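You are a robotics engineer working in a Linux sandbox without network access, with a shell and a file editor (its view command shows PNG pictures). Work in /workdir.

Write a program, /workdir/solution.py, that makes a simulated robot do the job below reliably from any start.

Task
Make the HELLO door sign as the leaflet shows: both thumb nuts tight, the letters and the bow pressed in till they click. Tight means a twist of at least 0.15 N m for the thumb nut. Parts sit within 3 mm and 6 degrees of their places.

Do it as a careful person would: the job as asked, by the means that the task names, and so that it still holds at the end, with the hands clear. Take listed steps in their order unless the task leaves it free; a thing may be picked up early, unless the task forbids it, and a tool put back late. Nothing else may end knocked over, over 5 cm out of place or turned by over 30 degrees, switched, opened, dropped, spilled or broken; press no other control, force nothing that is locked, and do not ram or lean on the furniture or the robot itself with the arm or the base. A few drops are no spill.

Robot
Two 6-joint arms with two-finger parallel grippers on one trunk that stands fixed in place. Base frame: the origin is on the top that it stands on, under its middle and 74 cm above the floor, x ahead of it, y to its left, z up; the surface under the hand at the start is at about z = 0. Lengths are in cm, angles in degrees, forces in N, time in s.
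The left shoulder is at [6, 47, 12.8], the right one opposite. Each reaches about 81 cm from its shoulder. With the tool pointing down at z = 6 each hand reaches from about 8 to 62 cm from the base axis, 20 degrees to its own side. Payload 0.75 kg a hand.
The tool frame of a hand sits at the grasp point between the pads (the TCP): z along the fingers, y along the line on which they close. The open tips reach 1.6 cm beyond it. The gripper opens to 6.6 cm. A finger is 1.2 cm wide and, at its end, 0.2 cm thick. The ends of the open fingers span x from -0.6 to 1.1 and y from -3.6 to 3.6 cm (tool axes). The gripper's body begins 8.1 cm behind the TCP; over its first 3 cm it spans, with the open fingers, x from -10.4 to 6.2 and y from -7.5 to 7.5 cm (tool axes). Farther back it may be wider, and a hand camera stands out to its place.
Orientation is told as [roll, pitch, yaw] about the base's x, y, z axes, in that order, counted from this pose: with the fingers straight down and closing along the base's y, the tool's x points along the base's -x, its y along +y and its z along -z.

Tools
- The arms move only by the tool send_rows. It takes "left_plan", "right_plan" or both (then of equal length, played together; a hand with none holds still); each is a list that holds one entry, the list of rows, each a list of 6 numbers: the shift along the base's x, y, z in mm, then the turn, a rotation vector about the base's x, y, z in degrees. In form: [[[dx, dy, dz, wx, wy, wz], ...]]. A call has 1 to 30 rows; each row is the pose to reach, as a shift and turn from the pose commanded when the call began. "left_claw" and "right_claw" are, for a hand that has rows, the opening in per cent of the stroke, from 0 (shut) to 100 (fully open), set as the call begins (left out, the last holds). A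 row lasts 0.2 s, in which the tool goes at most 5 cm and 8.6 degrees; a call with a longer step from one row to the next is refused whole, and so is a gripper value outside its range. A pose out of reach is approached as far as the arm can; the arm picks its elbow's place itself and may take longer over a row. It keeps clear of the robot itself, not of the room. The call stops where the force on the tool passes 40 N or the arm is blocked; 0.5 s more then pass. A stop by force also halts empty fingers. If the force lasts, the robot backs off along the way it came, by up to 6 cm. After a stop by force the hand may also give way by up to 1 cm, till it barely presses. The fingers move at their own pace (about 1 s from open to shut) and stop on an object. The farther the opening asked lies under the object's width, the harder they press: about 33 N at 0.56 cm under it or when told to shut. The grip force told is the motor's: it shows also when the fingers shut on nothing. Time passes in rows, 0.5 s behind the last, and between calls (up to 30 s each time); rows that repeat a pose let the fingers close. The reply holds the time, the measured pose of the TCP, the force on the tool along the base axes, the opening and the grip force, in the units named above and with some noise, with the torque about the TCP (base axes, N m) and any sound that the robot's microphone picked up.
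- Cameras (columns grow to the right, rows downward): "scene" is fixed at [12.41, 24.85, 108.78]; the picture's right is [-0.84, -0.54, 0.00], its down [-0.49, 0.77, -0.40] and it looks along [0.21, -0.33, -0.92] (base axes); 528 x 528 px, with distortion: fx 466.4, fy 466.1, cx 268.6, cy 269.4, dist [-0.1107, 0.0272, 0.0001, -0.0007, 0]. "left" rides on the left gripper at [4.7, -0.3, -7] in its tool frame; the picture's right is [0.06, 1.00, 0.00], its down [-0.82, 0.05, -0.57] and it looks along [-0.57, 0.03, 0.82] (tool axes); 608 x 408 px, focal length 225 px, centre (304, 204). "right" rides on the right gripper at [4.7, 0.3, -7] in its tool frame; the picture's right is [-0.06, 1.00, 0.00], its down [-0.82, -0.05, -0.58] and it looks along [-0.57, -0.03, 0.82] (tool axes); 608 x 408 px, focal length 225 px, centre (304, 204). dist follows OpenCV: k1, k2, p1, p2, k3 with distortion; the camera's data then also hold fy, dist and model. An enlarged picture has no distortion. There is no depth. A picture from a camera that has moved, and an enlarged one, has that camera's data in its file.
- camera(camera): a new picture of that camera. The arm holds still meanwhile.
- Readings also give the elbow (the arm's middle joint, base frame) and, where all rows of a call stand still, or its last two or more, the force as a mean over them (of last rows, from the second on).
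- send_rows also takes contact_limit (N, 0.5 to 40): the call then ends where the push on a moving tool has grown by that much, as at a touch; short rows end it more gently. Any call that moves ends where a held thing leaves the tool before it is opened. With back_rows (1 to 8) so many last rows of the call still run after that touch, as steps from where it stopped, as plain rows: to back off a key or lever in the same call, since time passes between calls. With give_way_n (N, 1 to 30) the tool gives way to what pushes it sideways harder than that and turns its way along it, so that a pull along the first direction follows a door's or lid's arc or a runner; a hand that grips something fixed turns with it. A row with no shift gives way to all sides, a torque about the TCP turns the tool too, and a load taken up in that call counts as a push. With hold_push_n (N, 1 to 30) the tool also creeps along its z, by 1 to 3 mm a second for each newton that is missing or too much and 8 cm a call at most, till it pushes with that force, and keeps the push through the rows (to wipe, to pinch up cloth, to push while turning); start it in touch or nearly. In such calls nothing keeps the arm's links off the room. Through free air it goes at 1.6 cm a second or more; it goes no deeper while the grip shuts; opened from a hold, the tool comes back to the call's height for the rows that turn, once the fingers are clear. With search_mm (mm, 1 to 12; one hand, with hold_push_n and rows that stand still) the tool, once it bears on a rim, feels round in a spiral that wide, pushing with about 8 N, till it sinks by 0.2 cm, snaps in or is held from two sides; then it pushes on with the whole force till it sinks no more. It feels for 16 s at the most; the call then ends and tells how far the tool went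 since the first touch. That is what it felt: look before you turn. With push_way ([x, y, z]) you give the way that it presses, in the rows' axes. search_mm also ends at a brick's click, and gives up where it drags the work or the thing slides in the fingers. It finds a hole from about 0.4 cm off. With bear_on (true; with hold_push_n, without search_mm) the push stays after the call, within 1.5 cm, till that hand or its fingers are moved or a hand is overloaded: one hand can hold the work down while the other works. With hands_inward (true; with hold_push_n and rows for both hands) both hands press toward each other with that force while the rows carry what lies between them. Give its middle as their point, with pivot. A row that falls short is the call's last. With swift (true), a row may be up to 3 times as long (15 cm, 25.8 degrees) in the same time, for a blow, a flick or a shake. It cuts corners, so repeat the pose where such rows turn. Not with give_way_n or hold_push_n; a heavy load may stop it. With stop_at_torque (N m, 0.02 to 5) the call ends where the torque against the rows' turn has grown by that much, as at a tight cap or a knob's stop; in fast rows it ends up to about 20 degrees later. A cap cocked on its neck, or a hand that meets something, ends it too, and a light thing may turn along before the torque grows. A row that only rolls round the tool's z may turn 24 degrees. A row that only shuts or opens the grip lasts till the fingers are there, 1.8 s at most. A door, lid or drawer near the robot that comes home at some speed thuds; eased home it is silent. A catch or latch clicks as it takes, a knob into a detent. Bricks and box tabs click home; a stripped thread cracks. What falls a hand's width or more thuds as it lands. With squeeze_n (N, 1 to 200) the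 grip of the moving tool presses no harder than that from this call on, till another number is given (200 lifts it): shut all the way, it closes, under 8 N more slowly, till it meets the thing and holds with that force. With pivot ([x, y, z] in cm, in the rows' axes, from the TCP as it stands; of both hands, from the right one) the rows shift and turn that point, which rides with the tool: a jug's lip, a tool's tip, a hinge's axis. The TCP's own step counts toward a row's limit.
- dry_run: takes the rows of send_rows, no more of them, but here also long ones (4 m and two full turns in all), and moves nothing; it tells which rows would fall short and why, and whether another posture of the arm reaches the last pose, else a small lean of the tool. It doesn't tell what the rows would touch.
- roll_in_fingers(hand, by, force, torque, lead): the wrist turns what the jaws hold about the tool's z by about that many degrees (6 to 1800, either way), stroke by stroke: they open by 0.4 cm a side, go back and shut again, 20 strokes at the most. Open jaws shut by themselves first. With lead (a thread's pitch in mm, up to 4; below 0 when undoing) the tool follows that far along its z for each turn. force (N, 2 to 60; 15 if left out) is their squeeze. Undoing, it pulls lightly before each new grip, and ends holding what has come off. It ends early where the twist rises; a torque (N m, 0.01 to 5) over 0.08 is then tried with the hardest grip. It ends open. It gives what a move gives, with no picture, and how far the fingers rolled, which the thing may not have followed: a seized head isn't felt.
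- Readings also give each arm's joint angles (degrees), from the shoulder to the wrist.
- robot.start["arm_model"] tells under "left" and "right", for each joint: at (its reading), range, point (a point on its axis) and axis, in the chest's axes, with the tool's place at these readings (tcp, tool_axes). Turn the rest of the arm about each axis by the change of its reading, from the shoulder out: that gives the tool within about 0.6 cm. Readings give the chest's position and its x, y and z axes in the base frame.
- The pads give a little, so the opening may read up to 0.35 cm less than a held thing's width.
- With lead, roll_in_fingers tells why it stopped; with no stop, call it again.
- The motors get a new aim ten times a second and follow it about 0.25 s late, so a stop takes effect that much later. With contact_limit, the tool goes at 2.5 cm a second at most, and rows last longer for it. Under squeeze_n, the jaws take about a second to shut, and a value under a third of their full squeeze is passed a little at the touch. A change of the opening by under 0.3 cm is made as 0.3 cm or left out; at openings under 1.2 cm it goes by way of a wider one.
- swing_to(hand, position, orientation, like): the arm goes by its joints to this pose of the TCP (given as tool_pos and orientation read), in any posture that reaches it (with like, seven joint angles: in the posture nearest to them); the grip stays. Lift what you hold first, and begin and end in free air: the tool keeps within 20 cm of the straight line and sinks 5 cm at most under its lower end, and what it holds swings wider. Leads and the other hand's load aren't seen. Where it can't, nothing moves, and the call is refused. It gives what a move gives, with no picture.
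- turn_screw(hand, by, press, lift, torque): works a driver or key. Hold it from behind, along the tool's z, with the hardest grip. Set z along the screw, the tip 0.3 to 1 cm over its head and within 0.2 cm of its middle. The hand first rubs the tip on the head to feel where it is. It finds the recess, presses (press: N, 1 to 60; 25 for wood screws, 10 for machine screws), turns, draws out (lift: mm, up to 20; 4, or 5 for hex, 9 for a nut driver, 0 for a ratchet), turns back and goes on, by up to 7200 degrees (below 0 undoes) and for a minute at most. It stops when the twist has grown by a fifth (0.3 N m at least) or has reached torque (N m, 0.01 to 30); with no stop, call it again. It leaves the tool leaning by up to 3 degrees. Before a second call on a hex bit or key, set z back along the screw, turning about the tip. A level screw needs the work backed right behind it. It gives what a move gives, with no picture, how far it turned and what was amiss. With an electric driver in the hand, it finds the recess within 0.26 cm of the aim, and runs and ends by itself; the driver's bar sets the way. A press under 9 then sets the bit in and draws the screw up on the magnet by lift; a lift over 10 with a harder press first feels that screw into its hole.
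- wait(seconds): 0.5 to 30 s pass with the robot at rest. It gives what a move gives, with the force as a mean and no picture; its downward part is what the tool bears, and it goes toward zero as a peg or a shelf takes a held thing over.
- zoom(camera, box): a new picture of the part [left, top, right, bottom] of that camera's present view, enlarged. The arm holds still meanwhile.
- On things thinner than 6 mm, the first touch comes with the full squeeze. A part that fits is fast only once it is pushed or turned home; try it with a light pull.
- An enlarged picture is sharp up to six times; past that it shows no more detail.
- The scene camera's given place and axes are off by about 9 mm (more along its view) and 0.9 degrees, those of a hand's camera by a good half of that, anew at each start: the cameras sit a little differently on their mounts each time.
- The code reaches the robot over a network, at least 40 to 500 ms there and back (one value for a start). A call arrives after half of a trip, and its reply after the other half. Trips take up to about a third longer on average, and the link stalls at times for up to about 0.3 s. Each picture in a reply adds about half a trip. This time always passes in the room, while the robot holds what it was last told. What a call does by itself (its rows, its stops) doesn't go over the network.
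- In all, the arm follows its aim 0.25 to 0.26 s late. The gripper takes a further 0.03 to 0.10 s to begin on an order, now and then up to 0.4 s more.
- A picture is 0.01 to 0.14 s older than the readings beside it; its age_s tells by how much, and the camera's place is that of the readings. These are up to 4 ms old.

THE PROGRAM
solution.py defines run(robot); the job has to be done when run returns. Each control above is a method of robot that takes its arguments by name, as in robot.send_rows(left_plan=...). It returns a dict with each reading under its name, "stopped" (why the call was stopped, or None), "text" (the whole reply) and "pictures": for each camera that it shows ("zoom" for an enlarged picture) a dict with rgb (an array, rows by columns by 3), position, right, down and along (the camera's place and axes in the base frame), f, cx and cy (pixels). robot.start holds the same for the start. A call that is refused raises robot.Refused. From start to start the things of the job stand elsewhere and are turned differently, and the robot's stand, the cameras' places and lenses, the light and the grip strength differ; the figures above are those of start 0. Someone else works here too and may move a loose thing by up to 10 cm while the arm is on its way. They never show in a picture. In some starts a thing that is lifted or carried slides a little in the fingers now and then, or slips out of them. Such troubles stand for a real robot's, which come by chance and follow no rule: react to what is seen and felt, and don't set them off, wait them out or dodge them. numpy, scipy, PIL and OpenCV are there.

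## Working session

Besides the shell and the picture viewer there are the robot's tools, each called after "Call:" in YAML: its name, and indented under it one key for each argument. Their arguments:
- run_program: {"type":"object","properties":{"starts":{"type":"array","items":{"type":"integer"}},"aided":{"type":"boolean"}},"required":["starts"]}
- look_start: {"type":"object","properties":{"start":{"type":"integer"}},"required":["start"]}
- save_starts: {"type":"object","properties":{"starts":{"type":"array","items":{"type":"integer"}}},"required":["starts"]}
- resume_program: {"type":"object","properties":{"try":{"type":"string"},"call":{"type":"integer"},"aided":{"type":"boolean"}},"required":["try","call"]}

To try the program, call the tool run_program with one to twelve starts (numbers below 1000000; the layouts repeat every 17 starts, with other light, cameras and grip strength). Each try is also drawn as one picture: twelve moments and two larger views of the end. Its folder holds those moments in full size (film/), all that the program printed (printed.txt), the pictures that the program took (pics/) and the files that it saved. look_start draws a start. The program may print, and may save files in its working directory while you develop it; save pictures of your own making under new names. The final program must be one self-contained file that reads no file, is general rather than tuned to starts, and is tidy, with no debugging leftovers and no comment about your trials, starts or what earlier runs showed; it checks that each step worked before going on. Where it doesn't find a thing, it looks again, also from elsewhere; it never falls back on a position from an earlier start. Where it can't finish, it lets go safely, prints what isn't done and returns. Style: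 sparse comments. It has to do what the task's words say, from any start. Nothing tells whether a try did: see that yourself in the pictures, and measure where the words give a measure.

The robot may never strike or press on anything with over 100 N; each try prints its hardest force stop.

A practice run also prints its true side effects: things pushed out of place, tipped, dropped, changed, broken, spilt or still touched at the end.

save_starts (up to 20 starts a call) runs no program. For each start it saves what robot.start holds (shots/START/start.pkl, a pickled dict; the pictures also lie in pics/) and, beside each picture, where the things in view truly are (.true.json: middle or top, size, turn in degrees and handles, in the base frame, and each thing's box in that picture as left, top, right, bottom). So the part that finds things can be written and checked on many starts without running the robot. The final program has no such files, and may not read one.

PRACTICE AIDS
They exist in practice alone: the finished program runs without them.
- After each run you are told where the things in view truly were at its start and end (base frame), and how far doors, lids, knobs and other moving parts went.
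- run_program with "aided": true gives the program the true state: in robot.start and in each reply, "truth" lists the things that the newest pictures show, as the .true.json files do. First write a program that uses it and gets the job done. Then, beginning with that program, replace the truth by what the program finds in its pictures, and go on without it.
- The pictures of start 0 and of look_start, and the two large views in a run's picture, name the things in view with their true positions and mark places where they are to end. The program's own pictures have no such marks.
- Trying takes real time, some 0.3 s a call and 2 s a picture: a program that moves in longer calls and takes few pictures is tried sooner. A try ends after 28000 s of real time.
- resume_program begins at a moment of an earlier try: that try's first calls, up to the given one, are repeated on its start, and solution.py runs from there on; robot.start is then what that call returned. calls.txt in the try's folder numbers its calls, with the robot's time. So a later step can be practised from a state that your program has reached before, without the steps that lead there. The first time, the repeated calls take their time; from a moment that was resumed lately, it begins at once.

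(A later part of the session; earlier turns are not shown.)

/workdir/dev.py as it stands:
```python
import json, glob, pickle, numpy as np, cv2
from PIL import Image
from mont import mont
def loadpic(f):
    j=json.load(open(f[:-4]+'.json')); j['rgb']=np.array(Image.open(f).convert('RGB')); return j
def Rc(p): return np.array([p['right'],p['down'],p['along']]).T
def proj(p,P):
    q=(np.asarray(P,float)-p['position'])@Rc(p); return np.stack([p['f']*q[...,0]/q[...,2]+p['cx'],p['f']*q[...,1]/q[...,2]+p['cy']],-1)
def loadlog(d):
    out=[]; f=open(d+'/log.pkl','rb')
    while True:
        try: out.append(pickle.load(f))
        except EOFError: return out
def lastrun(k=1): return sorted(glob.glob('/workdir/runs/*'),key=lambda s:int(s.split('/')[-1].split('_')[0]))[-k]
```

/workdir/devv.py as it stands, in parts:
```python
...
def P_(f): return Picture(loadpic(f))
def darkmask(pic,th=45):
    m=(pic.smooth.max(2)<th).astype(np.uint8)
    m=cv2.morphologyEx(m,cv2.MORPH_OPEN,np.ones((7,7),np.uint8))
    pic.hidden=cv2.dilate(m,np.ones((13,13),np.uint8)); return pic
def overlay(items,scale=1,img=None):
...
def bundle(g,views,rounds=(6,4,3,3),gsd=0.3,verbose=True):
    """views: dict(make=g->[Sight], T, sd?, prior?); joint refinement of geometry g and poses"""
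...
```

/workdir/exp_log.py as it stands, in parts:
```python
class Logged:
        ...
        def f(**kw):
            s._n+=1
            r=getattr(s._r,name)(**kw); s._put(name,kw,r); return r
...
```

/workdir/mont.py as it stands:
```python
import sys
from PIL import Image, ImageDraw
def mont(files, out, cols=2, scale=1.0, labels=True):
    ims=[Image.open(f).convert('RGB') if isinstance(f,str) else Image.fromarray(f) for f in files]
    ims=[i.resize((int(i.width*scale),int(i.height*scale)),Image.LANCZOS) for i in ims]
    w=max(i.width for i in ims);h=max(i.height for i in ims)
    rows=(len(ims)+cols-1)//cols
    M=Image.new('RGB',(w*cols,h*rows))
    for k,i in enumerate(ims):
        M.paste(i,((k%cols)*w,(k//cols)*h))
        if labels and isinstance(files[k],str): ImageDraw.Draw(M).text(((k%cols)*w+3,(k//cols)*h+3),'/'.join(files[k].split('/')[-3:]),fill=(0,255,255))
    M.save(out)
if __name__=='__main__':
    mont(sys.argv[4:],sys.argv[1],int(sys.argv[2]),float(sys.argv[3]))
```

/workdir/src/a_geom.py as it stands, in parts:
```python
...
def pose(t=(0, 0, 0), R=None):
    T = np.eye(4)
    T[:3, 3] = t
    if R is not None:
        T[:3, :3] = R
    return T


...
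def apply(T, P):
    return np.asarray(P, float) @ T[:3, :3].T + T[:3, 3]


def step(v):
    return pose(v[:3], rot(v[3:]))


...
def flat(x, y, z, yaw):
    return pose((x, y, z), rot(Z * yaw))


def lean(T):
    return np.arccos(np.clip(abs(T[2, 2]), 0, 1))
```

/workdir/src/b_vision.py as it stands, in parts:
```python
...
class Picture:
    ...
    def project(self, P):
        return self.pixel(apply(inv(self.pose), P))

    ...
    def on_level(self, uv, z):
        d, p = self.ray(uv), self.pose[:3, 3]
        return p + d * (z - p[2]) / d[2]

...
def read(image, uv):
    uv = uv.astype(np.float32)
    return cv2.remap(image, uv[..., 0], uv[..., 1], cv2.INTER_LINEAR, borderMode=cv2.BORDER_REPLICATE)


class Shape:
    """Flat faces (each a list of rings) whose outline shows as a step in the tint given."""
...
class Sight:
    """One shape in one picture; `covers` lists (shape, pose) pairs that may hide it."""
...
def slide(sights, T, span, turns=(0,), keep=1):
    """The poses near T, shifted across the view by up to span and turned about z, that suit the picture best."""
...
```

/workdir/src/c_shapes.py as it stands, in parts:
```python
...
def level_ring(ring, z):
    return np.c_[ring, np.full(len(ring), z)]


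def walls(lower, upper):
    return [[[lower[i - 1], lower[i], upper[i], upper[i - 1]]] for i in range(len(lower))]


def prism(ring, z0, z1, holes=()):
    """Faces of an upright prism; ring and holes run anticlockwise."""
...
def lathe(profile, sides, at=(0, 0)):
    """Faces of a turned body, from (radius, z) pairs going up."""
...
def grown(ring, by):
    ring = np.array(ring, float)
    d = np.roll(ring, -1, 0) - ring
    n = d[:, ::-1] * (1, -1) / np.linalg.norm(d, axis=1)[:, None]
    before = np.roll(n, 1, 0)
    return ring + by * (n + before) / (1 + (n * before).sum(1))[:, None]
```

```bash
cd /workdir
P=runs/004_start0/pics; python3 mont.py v/a.png 3 0.85 $P/0{50,52,54,57,59,61,64,66,68}_zoom.png
```

```text
(no output)
```

View /workdir/v/a.png

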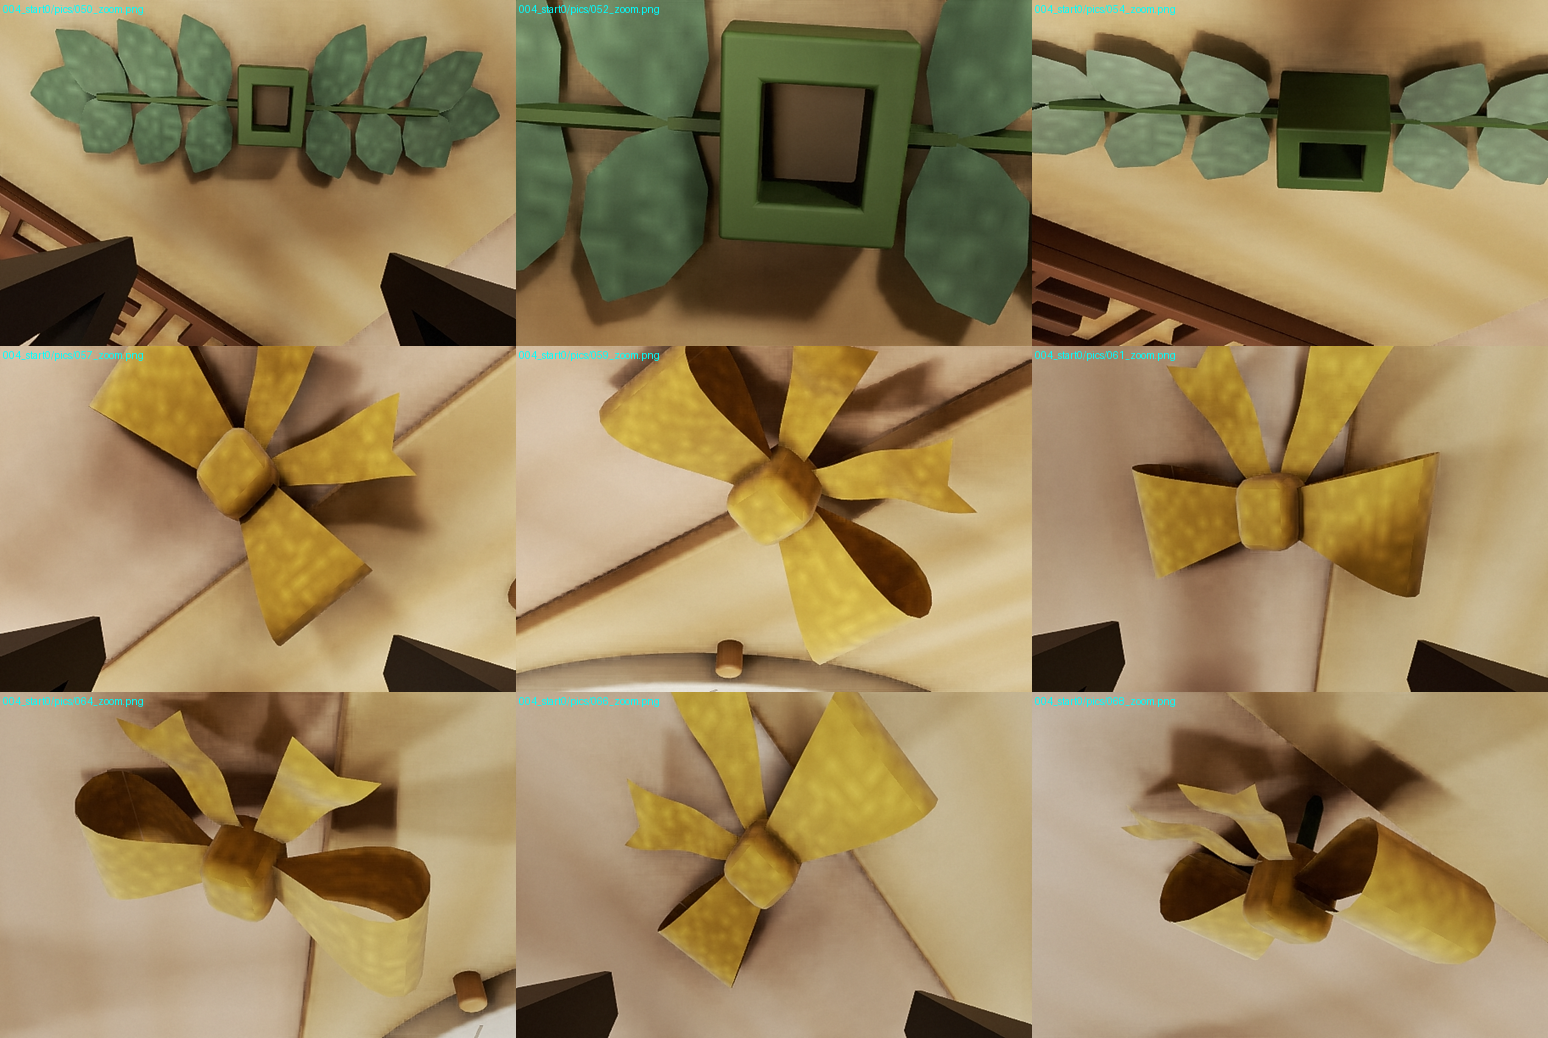

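```bash
cd /workdir && cat >> devv.py <<'E'
def grid(p,k=1.3,stepp=50):
    im=cv2.resize(p.rgb.astype(np.uint8),None,fx=k,fy=k,interpolation=cv2.INTER_CUBIC); W,H=p.size
    for x in range(0,W,stepp):
        cv2.putText(im,str(x),(int(x*k),10),0,.35,(255,0,0))
        for y in range(0,H,stepp): cv2.drawMarker(im,(int(x*k),int(y*k)),(0,120,255),cv2.MARKER_CROSS,7)
    for y in range(0,H,stepp): cv2.putText(im,str(y),(0,int(y*k)),0,.35,(255,0,0))
    return im
E
python3 - <<'E'
from devv import *
mont([P_(f'runs/004_start0/pics/0{k}_zoom.png').rgb.astype(np.uint8) for k in (57,59,61,64,66,68)],'v/a.png',2,1.25)
E
```

```text
(no output)
```

View /workdir/v/a.png

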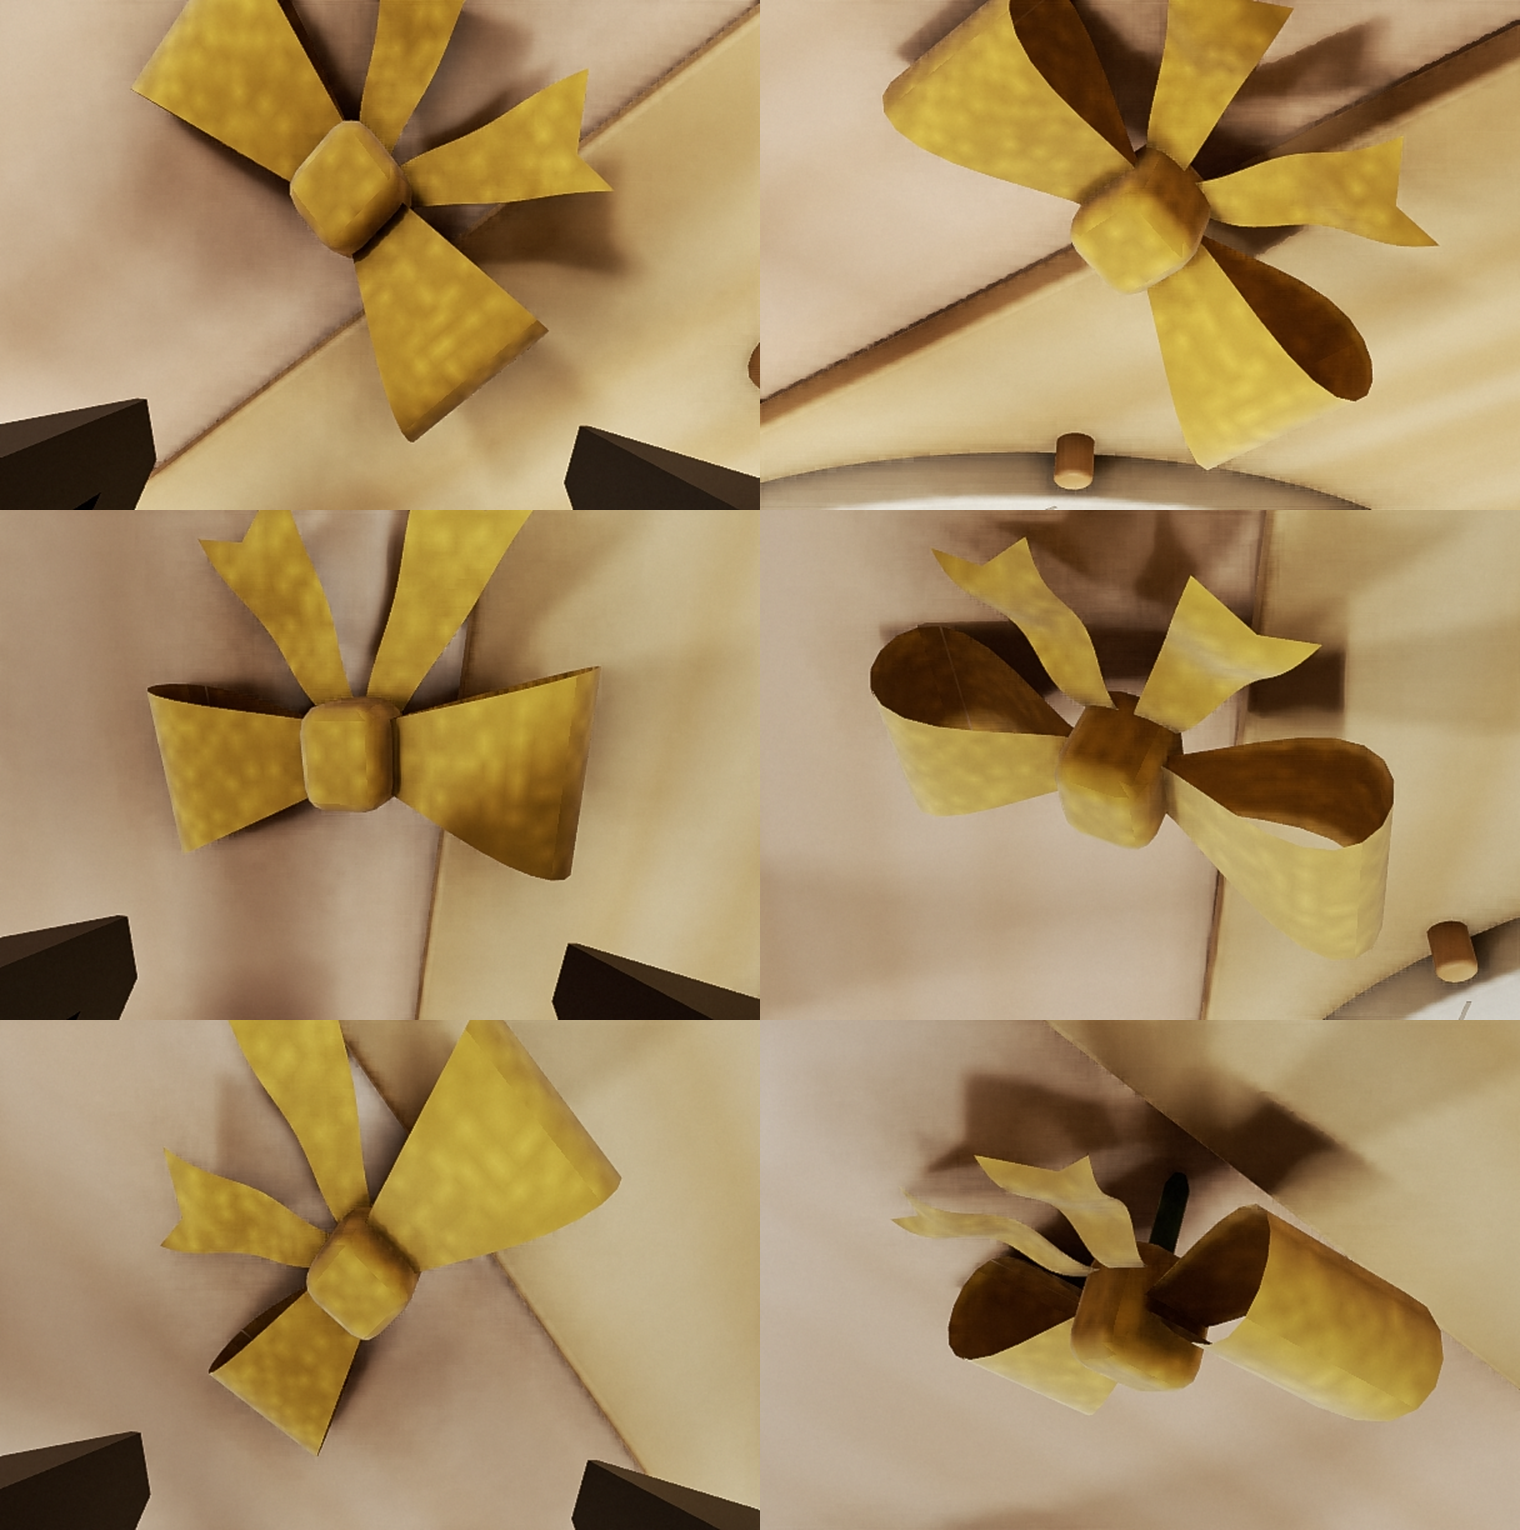

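```bash
cd /workdir && cat > g_bow0.py <<'E'
from devv import *
obs={61:((0,510),{'1+':(198,540),'2+':(242,542),'4+':(346,698),'5+':(313,705),'4-':(367,697),'5-':(398,708),'6+':(147,692),'7+':(184,852),'6-':(600,667),'7-':(570,876),'K+':(335,755)}),
64:((760,510),{'1+':(931,548),'2+':(980,567),'3+':(1026,537),'3-':(1190,576),'2-':(1256,634),'1-':(1322,645),'4+':(1112,707),'4-':(1135,712),'6+':(871,680),'6-':(1393,790),'7-':(1383,920),'K+':(1105,810)}),
57:((0,0),{'3-':(588,69),'2-':(578,153),'1-':(614,190),'4-':(403,165),'5-':(413,205),'7+':(132,90),'6-':(548,330),'7-':(412,441),'K+':(340,182)}),
59:((760,0),{'3-':(1404,136),'2-':(1395,207),'1-':(1440,245),'3+':(1293,8),'4-':(1199,183),'4+':(1189,168),'7+':(884,100),'7-':(1207,468),'6-':(1368,390),'K+':(1122,240)}),
66:((0,1020),{'3+':(164,1148),'2+':(180,1218),'1+':(161,1246),'6+':(209,1370),'7+':(318,1455),'7-':(621,1182),'K+':(355,1290),'4+':(322,1240),'4-':(338,1225)}),
68:((760,1020),{'3-':(974,1156),'2-':(1050,1174),'1-':(1089,1155),'P+':(1178,1173),'3+':(890,1218),'7-':(1442,1345),'6+':(950,1330)})}
init={'1':(3.3,-4,.3),'2':(2.3,-4,.3),'3':(1.6,-4.8,.3),'4':(.2,-1,.3),'5':(.8,-.9,.3),'6':(4.6,-1.3,1),'7':(4.2,2,1),'K':(0,0,2.2),'P':(0,0,-1.5)}
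names=list(init); pics={k:P_(f'runs/004_start0/pics/0{k}_zoom.png') for k in obs}
def res(x):
    Pn=dict(zip(names,x[:27].reshape(9,3))); out=[]; T0=flat(18.3,12.4,1.5,-173*DEG)@step(x[27:33])
    for i,(k,(o,d)) in enumerate(obs.items()):
        T=T0@step(x[33+6*i:39+6*i])
        for n,uv in d.items():
            e=pics[k].project(apply(T,Pn[n[0]]*(1 if n[1]=='+' else -1,1,1)))-((np.array(uv)-o+.5)/1.25-.5)
            out+=list(e/(1 if n[0] in '123P' else 4))
        out+=list(x[33+6*i:39+6*i]/[1,1,1,.06,.06,.06])
    return np.r_[out,(Pn['K']-(0,0,2.2))*(100,100,100),Pn['P'][:2]*100,(Pn['6'][0]-4.6)*100,(Pn['6'][2]-Pn['7'][2])*30]
r=least_squares(res,np.r_[np.ravel(list(init.values())),np.zeros(42)],loss='soft_l1')
for n,p in zip(names,r.x[:27].reshape(9,3)): print(n,p.round(2))
T0=flat(18.3,12.4,1.5,-173*DEG)@step(r.x[27:33]); print(r.cost,lean(T0)/DEG,r.x[33:].reshape(6,6).round(2))
pickle.dump({k:T0@step(r.x[33+6*i:39+6*i]) for i,k in enumerate(obs)},open('v/bowT.pkl','wb'))
E
python3 g_bow0.py
```

```text
1 [ 3.31 -3.78  0.99]
2 [ 2.34 -3.67  1.01]
3 [ 1.38 -4.55  1.  ]
4 [ 0.21 -1.09  1.04]
5 [ 0.92 -0.85  1.19]
6 [ 4.6  -1.33  1.5 ]
7 [4.55 2.12 1.49]
K [ 0.  -0.   2.2]
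P [-0.    0.   -1.52]
46.538770027115966 20.455711034014328 [[ 0.13  0.01  0.1   0.04 -0.   -0.  ]
 [-0.13 -0.19 -0.3  -0.04  0.01  0.  ]
 [ 0.3   0.23  0.35  0.01  0.   -0.01]
 [ 0.26 -0.38 -0.38  0.    0.03 -0.  ]
 [-0.13  0.02 -0.04  0.02  0.01 -0.  ]
 [-0.44  0.3   0.25 -0.03 -0.08  0.01]]
```

```bash
cd /workdir && cat > g_bow.py <<'E'
from devv import *
def strip(a,b): return [[[a[i],a[i+1],b[i+1],b[i]]] for i in range(len(a)-1)]
def bow(g):
    w,h,cut,zb,zt,c,ins=g[:7]; ya,yb,yc,yd=g[7:11]; xs=np.r_[.6,g[11:18],.6]; zs=g[18:27]
    r=[level_ring(box(w-i,h-i,cut),z) for i,z in((ins,zb),(0,zb+c),(0,zt-c),(ins,zt))]
    faces=[[r[-1]],[r[0][::-1]]]+walls(r[0],r[1])+walls(r[1],r[2])+walls(r[2],r[3])
    s=(xs-.6)/4
    lo=np.c_[xs,ya+(yb-ya)*s,zs]; hi=np.c_[xs,yc+(yd-yc)*s,zs]
    t=g[27:]; ti=np.c_[t[:4],[-.8,-2,-3.2,t[4]],t[5:9]]; to=np.c_[t[9:13],[-.6,-1.7,-2.7,t[13]],t[14:18]]
    sheets=strip(lo,hi)+strip(ti[:3],to[:3])+[[[ti[2],ti[3],t[18:21],to[3],to[2]]]]
    sheets+=[[np.array(f[0])*(-1,1,1)] for f in sheets]
    return Shape(faces,YELLOW,sheets=sheets)
G=[1.8,2.1,.35,.4,2.2,.35,.5, -.65,-1.33,.65,2.12, 2.2,3.6,4.3,4.6,4.3,3.6,2.2, 1.3,2.0,2.3,2.1,1.5,.8,.6,.8,1.2,
   .15,.45,.85,1.38,-4.55,1,1,1,1, .8,1.6,2.4,3.31,-3.78,1,1,1,1, 2.34,-3.67,1]
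if __name__=='__main__':
    Ts=pickle.load(open('v/bowT.pkl','rb')); views=[]
    for k,T in Ts.items():
        p=darkmask(P_(f'runs/004_start0/pics/0{k}_zoom.png'),30)
        views.append(dict(make=lambda g,p=p:[Sight(p,bow(g))],T=T,sd=[.2,.2,.2,.03,.03,.03]))
    gs=np.full(len(G),.3); gs[[4,14]]=.003
    g=bundle(G,views,gsd=gs,rounds=(25,20,14,10,8,6,4,3,3))
    pickle.dump((g,[v['T'] for v in views]),open('v/bowG.pkl','wb'))
    mont([overlay([(v['S'][0],v['T'])]) for v in views],'v/a.png',3,.85)
E
time python3 g_bow.py
```

```text
g [ 1.689  1.902  0.277  0.401  2.2    0.212  0.318 -0.625 -1.359  0.669  2.185  2.533  3.574  4.233  4.6    4.372  3.616  2.565  1.293  2.077  2.319  2.08   1.471  0.668  0.353  0.602  1.414  0.096
  0.46   0.901  1.375 -4.492  1.076  0.724  0.878  0.921  0.833  1.693  2.519  3.37  -3.736  1.093  0.727  0.83   0.934  2.357 -3.563  0.79 ] 
sd [0.02  0.017 0.017 0.031 0.003 0.021 0.04  0.011 0.009 0.011 0.011 0.092 0.031 0.02  0.003 0.02  0.033 0.086 0.022 0.034 0.018 0.024 0.027 0.02  0.02  0.033 0.023 0.013 0.007 0.006 0.007 0.015 0.035
 0.024 0.022 0.025 0.015 0.01  0.011 0.021 0.02  0.031 0.021 0.023 0.026 0.016 0.013 0.022] 
share [0.91 0.78 0.92 0.83 0.88 0.66]
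real	0m6.121s
user	0m8.015s
sys	0m0.132s
```

View /workdir/v/a.png

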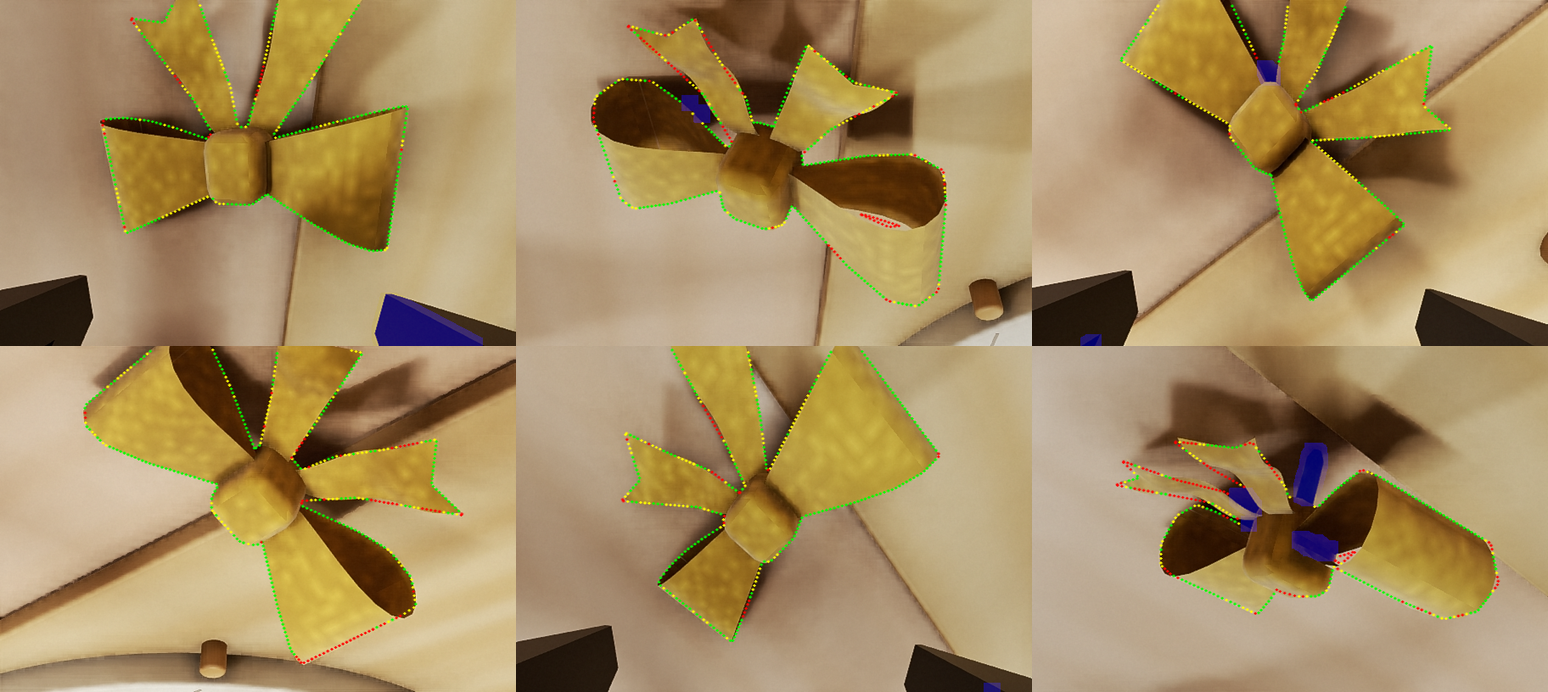

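```bash
cd /workdir && cat > g_rest.py <<'E'
from devv import *
import g_finger as gf
def leaf(g):
    w,h,t,hole=g[:4]; prof=np.array([(0,0),(g[4],g[5]),(g[6],g[7]),(g[8],g[9]),(1,0)]); prof=np.r_[prof,prof[-2:0:-1]*(1,-1)]
    sheets=[]
    for k in range(4):
        x0,a,L=g[12+3*k:15+3*k]
        if k==3: a=0
        P=np.c_[prof*L@rot(Z*a)[:2,:2].T+(x0,0),g[10]+g[11]*prof[:,0]]
        sheets+=[[P*(sx,sy,1)] for sx in(1,-1) for sy in((1,-1) if k<3 else (1,))]
    return Shape(prism(box(w,h),0,t,[box(hole,hole)]),GREEN,sheets=sheets)
GL=[2.6,3.0,1.6,1.55,.18,.23,.45,.33,.75,.24,.5,0.1, 2.2,1.15,3,4.3,1.05,2.9,6.3,.9,2.7,6.7,0,2.7]
def letters(g):
    w,h,s,t,mid,c,hw,hh,hc=g; w,h=w/2,h/2
    H=[(-w,-h),(s-w,-h),(s-w,-s/2),(w-s,-s/2),(w-s,-h),(w,-h)]; H=np.r_[H,-np.array(H)]
    E=[(-w,-h),(w,-h),(w,s-h),(s-w,s-h),(s-w,-s/2),(mid-w,-s/2)]; E=np.r_[E,np.array(E)[::-1]*(1,-1)]
    L=np.array([(-w,-h),(w,-h),(w,s-h),(s-w,s-h),(s-w,h),(-w,h)])
    return dict(H=(H,[]),E=(E,[]),L=(L,[]),O=(box(2*w,2*h,c),[box(hw,hh,hc)]))
GT=[3.6,4.4,1,1.7,3.1,.9,1.6,2.4,.3]
def letter(g,n): r,holes=letters(g)[n]; return Shape(prism(r,0,g[3],holes),PINK)
def plank(g):
    L,W,t,d,pitch,cl,y0=g[:7]; Ls=letters(g[7:]); ring=box(L,W)
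    pk=[(grown(Ls[n][0],cl)+((i-2)*pitch,y0))[::-1] for i,n in enumerate('HELLO')]
    faces=[[level_ring(r,t) for r in [ring]+pk]]+walls(level_ring(ring,0),level_ring(ring,t))
    for r in pk: faces+=walls(level_ring(r,t-d),level_ring(r,t))
    return Shape(faces,BROWN)
GP=[29.6,5.8,1.2,.4,4.2,.08,0]+GT
def nut(g): return Shape(lathe([(g[0],0),(g[0],g[1]),(g[2],g[1]+.01),(g[2],g[3]),(g[4],2.2)],16),YELLOW)
GN=[.8,.3,1.3,1.8,.9]
def hp(f): return darkmask(P_(f),32)
def start(p,shape,T,span=2.5,turns=(0,)):
    best=Fit(T)
    for dz in(-1.5,0,1.5):
        S=[Sight(p,shape)]
        for U in slide(S,pose(p.pose[:3,2]*dz)@T,span,turns,2):
            F=fit(S,U,[1,1,1,.1,.1,.1],(20,12,6,3,3))
            if F.share*F.count**.3>best.share*best.count**.3: best=F
    return best.T
D='runs/004_start0/pics/0%02d_zoom.png'
if __name__=='__main__':
    ims=[]; tr=np.radians([-8,-4,0,4,8])
    def run(G,items,gs,rounds=(12,8,6,4,3,3)):
        views=[]
        for f,mk,T in items:
            p=hp(f); views.append(dict(make=lambda g,p=p,mk=mk:[Sight(p,mk(g))],T=start(p,mk(G),T,turns=tr),sd=[.3,.3,.3,.05,.05,.05]))
        g=bundle(G,views,gsd=gs,rounds=rounds); ims.extend(overlay([(v['S'][0],v['T'])]) for v in views); return g
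    run(GL,[(D%k,leaf,flat(37.3,24.5,.9,-52*DEG)) for k in(50,52,54)],[.2,.002,.1,.1]+[.05]*6+[.3]*14)
    run(GP,[(D%k,plank,flat(50.5,20.5,.9,-90*DEG)) for k in(38,40,42,45,47)],[.05,.002,.05,.1,.05,.05,.05,.002,.002,.05,.01,.1,.1,.1,.1,.1])
    lt=lambda n:(lambda g:letter(g,n))
    run(GT,[(D%12,lt('H'),flat(55.4,-34.4,.9,94*DEG)),(D%14,lt('E'),flat(46.3,-49,.9,-136*DEG)),(D%19,lt('L'),flat(28,-45.6,.9,47*DEG)),(D%21,lt('L'),flat(28,-45.6,.9,47*DEG))]+[(f'runs/003_start0/pics/0{k}_zoom.png',lt('O'),flat(50.2,-42.2,.9,53*DEG)) for k in('07','11')],[.05,.002,.1,.1,.1,.1,.1,.1,.1])
    run(GN,[(D%23,nut,flat(20.9,-35,.9,0))],[.1,.2,.002,.2,.2])
    mont(ims,'v/a.png',4,.65)
E
time python3 g_rest.py
```

```text
g [2.935 2.999 1.669 1.597 0.163 0.218 0.446 0.332 0.747 0.248 0.529 0.116 2.155 1.101 3.401 4.372 0.944 3.392 6.466 0.748 3.382 7.373 0.    3.367] 
sd [0.01  0.002 0.02  0.017 0.003 0.002 0.003 0.001 0.004 0.002 0.016 0.013 0.008 0.003 0.017 0.015 0.005 0.018 0.028 0.007 0.021 0.065 0.3   0.059] 
share [0.84 0.72 0.55]
g [29.591  5.8    1.199  0.445  4.206  0.057  0.001  3.601  4.399  1.046  1.7    3.105  0.898  1.6    2.4    0.3  ] 
sd [0.036 0.002 0.047 0.014 0.005 0.003 0.004 0.002 0.002 0.004 0.01  0.008 0.004 0.1   0.1   0.1  ] 
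share [0.85 0.81 0.82 0.98 0.95]Traceback (most recent call last):
  File "/workdir/g_rest.py", line 50, in <module>
    run(GT,[(D%12,lt('H'),flat(55.4,-34.4,.9,94*DEG)),(D%14,lt('E'),flat(46.3,-49,.9,-136*DEG)),(D%19,lt('L'),flat(28,-45.6,.9,47*DEG)),(D%21,lt('L'),flat(28,-45.6,.9,47*DEG))]+[(f'runs/003_start0/pics/0{k}_zoom.png',lt('O'),flat(50.2,-42.2,.9,53*DEG)) for k in('07','11')],[.05,.002,.1,.1,.1,.1,.1,.1,.1])
    ~~~^^^^^^^^^^^^^^^^^^^^^^^^^^^^^^^^^^^^^^^^^^^^^^^^^^^^^^^^^^^^^^^^^^^^^^^^^^^^^^^^^^^^^^^^^^^^^^^^^^^^^^^^^^^^^^^^^^^^^^^^^^^^^^^^^^^^^^^^^^^^^^^^^^^^^^^^^^^^^^^^^^^^^^^^^^^^^^^^^^^^^^^^^^^^^^^^^^^^^^^^^^^^^^^^^^^^^^^^^^^^^^^^^^^^^^^^^^^^^^^^^^^^^^^^^^^^^^^^^^^^^^^^^^^^^^^^^^^^^^^^^^^^^^^^^^^^^^^^^^^
  File "/workdir/g_rest.py", line 45, in run
    p=hp(f); views.append(dict(make=lambda g,p=p,mk=mk:[Sight(p,mk(g))],T=start(p,mk(G),T,turns=tr),sd=[.3,.3,.3,.05,.05,.05]))
  File "/workdir/g_rest.py", line 30, in hp
    def hp(f): return darkmask(P_(f),32)
                               ~~^^^
  File "/workdir/devv.py", line 6, in P_
    def P_(f): return Picture(loadpic(f))
                              ~~~~~~~^^^
  File "/workdir/dev.py", line 5, in loadpic
    j=json.load(open(f[:-4]+'.json')); j['rgb']=np.array(Image.open(f).convert('RGB')); return j
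                ~~~~^^^^^^^^^^^^^^^^
FileNotFoundError: [Errno 2] No such file or directory: 'runs/003_start0/pics/011_zoom.json'

real	0m6.437s
user	0m6.714s
sys	0m0.140s
```

View /workdir/v/a.png

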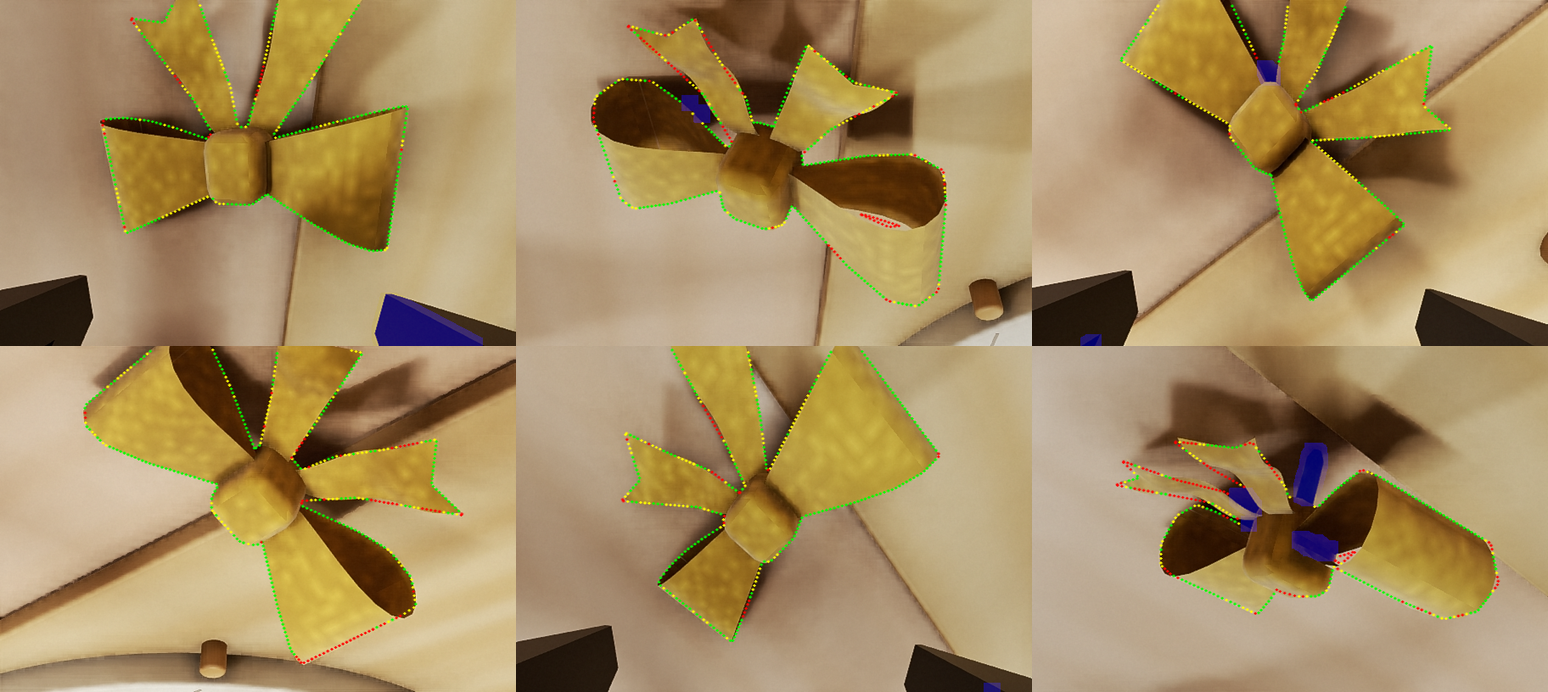

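```bash
cd /workdir && ls runs/003_start0/pics/*.png | xargs -n1 basename | tr '\n' ' '; python3 - <<'E'
s=open('g_rest.py').read()
s=s.replace("if k==3: a=0","if k==3: a=0; L=9.4-x0")
s=s.replace("GL=[2.6,3.0,1.6,1.55,.18,.23,.45,.33,.75,.24,.5,0.1, 2.2,1.15,3,4.3,1.05,2.9,6.3,.9,2.7,6.7,0,2.7]","GL=[2.6,2.6,1.6,1.45,.163,.218,.446,.332,.747,.248,.46,0.1, 1.89,1.1,2.97,3.83,.944,2.97,5.66,.748,2.96,6.45,0,2.7]")
s=s.replace("[.2,.002,.1,.1]+","[.2,.2,.1,.1]+").replace("for k in('07','11')","for k in('07',)")
open('g_rest.py','w').write(s)
E
time python3 g_rest.py
```

```text
000_left.png 000_right.png 000_scene.png 006_right.png 007_zoom.png 011_right.png 016_right.png 017_zoom.png 022_left.png 027_left.png 032_left.png 037_left.png 038_scene.png g [2.552 2.548 1.531 1.471 0.156 0.213 0.447 0.329 0.747 0.246 0.498 0.122 1.873 1.1   2.999 3.813 0.941 2.984 5.629 0.741 2.981 6.419 0.    2.7  ] 
sd [0.006 0.009 0.014 0.01  0.003 0.002 0.003 0.001 0.004 0.002 0.013 0.012 0.006 0.003 0.007 0.01  0.004 0.009 0.015 0.006 0.013 0.053 0.3   0.3  ] 
share [0.89 0.77 0.57]
g [29.591  5.8    1.199  0.445  4.206  0.057  0.001  3.601  4.399  1.046  1.7    3.105  0.898  1.6    2.4    0.3  ] 
sd [0.036 0.002 0.047 0.014 0.005 0.003 0.004 0.002 0.002 0.004 0.01  0.008 0.004 0.1   0.1   0.1  ] 
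share [0.85 0.81 0.82 0.98 0.95]
g [3.593 4.4   1.045 1.617 3.132 0.902 1.545 2.353 0.301] 
sd [0.005 0.002 0.003 0.03  0.007 0.014 0.042 0.06  0.029] 
share [0.94 0.82 0.99 0.95 0.98]
g [0.8 0.3 1.3 1.8 0.9] 
sd [0.1   0.2   0.002 0.2   0.2  ] 
share [0.]
real	0m8.936s
user	0m9.211s
sys	0m0.166s
```

View /workdir/v/a.png

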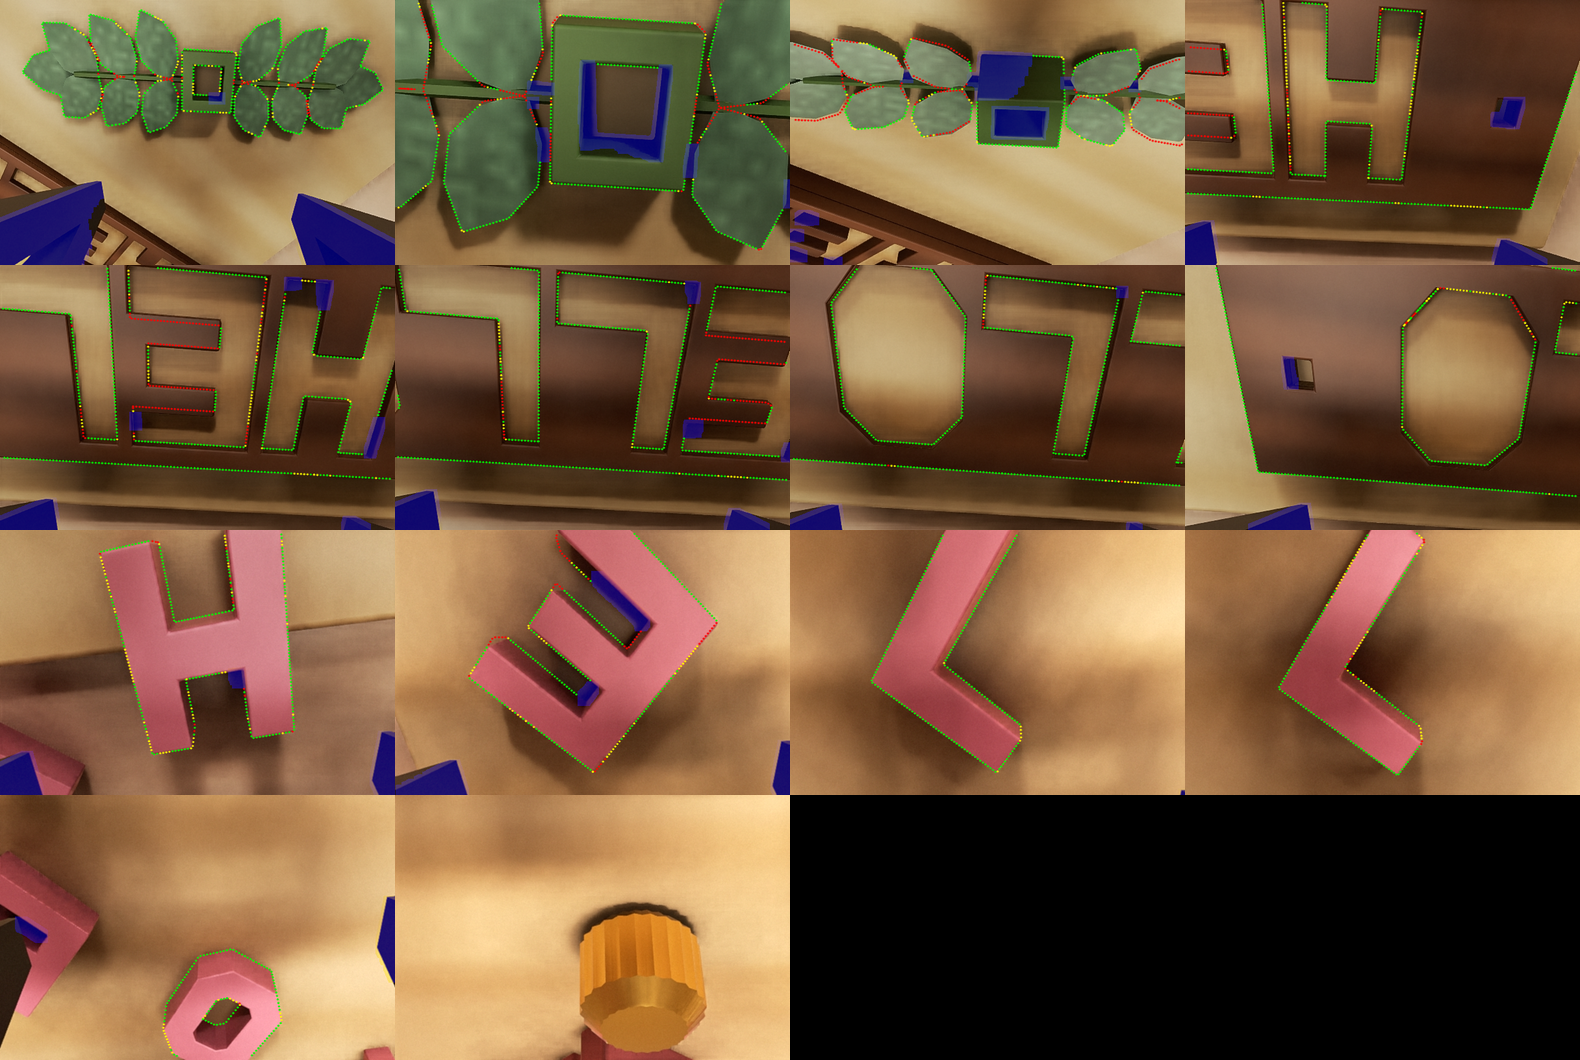

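```bash
cd /workdir && python3 - <<'E'
s=open('g_rest.py').read()
s=s.replace("w,h,s,t,mid,c,hw,hh,hc=g;","w,h,s,t,mid,c,hw,hh,hc,ea,em,hb,lf=g;")
s=s.replace("(s-w,-s/2),(w-s,-s/2)","(s-w,-hb/2),(w-s,-hb/2)").replace("E=[(-w,-h),(w,-h),(w,s-h),(s-w,s-h),(s-w,-s/2),(mid-w,-s/2)]","E=[(-w,-h),(w,-h),(w,ea-h),(s-w,ea-h),(s-w,-em/2),(mid-w,-em/2)]")
s=s.replace("L=np.array([(-w,-h),(w,-h),(w,s-h),(s-w,s-h)","L=np.array([(-w,-h),(w,-h),(w,lf-h),(s-w,lf-h)")
s=s.replace("GT=[3.6,4.4,1,1.7,3.1,.9,1.6,2.4,.3]","GT=[3.6,4.4,1.05,1.7,3.1,.9,1.5,2.3,.3,.95,.95,1.05,1.05]")
s=s.replace(".01,.1,.1,.1,.1,.1])",".01]+[.1]*9)").replace("[.05,.002,.1,.1,.1,.1,.1,.1,.1])","[.05,.002]+[.1]*11)")
s=s.replace("    run(GL,","    #run(GL,").replace("flat(20.9,-35,.9,0))],","flat(40.2,-47.6,.9,0))],")
open('g_rest.py','w').write(s)
E
python3 g_rest.py; python3 - <<'E'
from devv import *
p=P_('runs/004_start0/pics/023_zoom.png'); print(p.on_level((375,250),2), p.given[:3,3], p.f)
import g_rest as G
p=G.hp('runs/004_start0/pics/023_zoom.png'); T=flat(*p.on_level((378,280),2)[:2],.9,0)
T=G.start(p,G.nut(G.GN),T,1.0); v=[dict(make=lambda g:[Sight(p,G.nut(g))],T=T,sd=[.3,.3,.3,.05,.05,.05])]
bundle(G.GN,v,gsd=[.1,.2,.002,.2,.2],rounds=(12,8,6,4,3,3))
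mont([overlay([(v[0]['S'][0],v[0]['T'])]),P_('runs/004_start0/pics/026_zoom.png').rgb.astype(np.uint8),P_('runs/004_start0/pics/033_zoom.png').rgb.astype(np.uint8)],'v/a.png',3,.8)
E
```

```text
g [29.586  5.8    1.2    0.438  4.205  0.056 -0.     3.601  4.399  1.045  1.7    3.104  0.898  1.5    2.3    0.3    0.896  0.898  1.051  1.051] 
sd [0.036 0.002 0.047 0.014 0.005 0.003 0.004 0.002 0.002 0.004 0.01  0.009 0.004 0.1   0.1   0.1   0.005 0.006 0.008 0.005] 
share [0.94 0.95 0.96 0.98 0.94]
g [3.599 4.4   1.047 1.637 3.105 0.907 1.517 2.307 0.297 0.906 0.925 1.047 1.006] 
sd [0.005 0.002 0.003 0.031 0.006 0.014 0.042 0.058 0.026 0.005 0.009 0.013 0.016] 
share [0.94 0.92 1.   0.98 0.99]
g [0.8   0.267 1.3   1.738 0.831] 
sd [0.1   0.029 0.002 0.018 0.028] 
share [0.85]
[ 41.372 -46.549   2.   ] [ 21.42 -47.25  13.65] 1340.2
g [0.8   0.242 1.3   1.694 0.878] 
sd [0.1   0.034 0.002 0.029 0.036] 
share [0.75]
```

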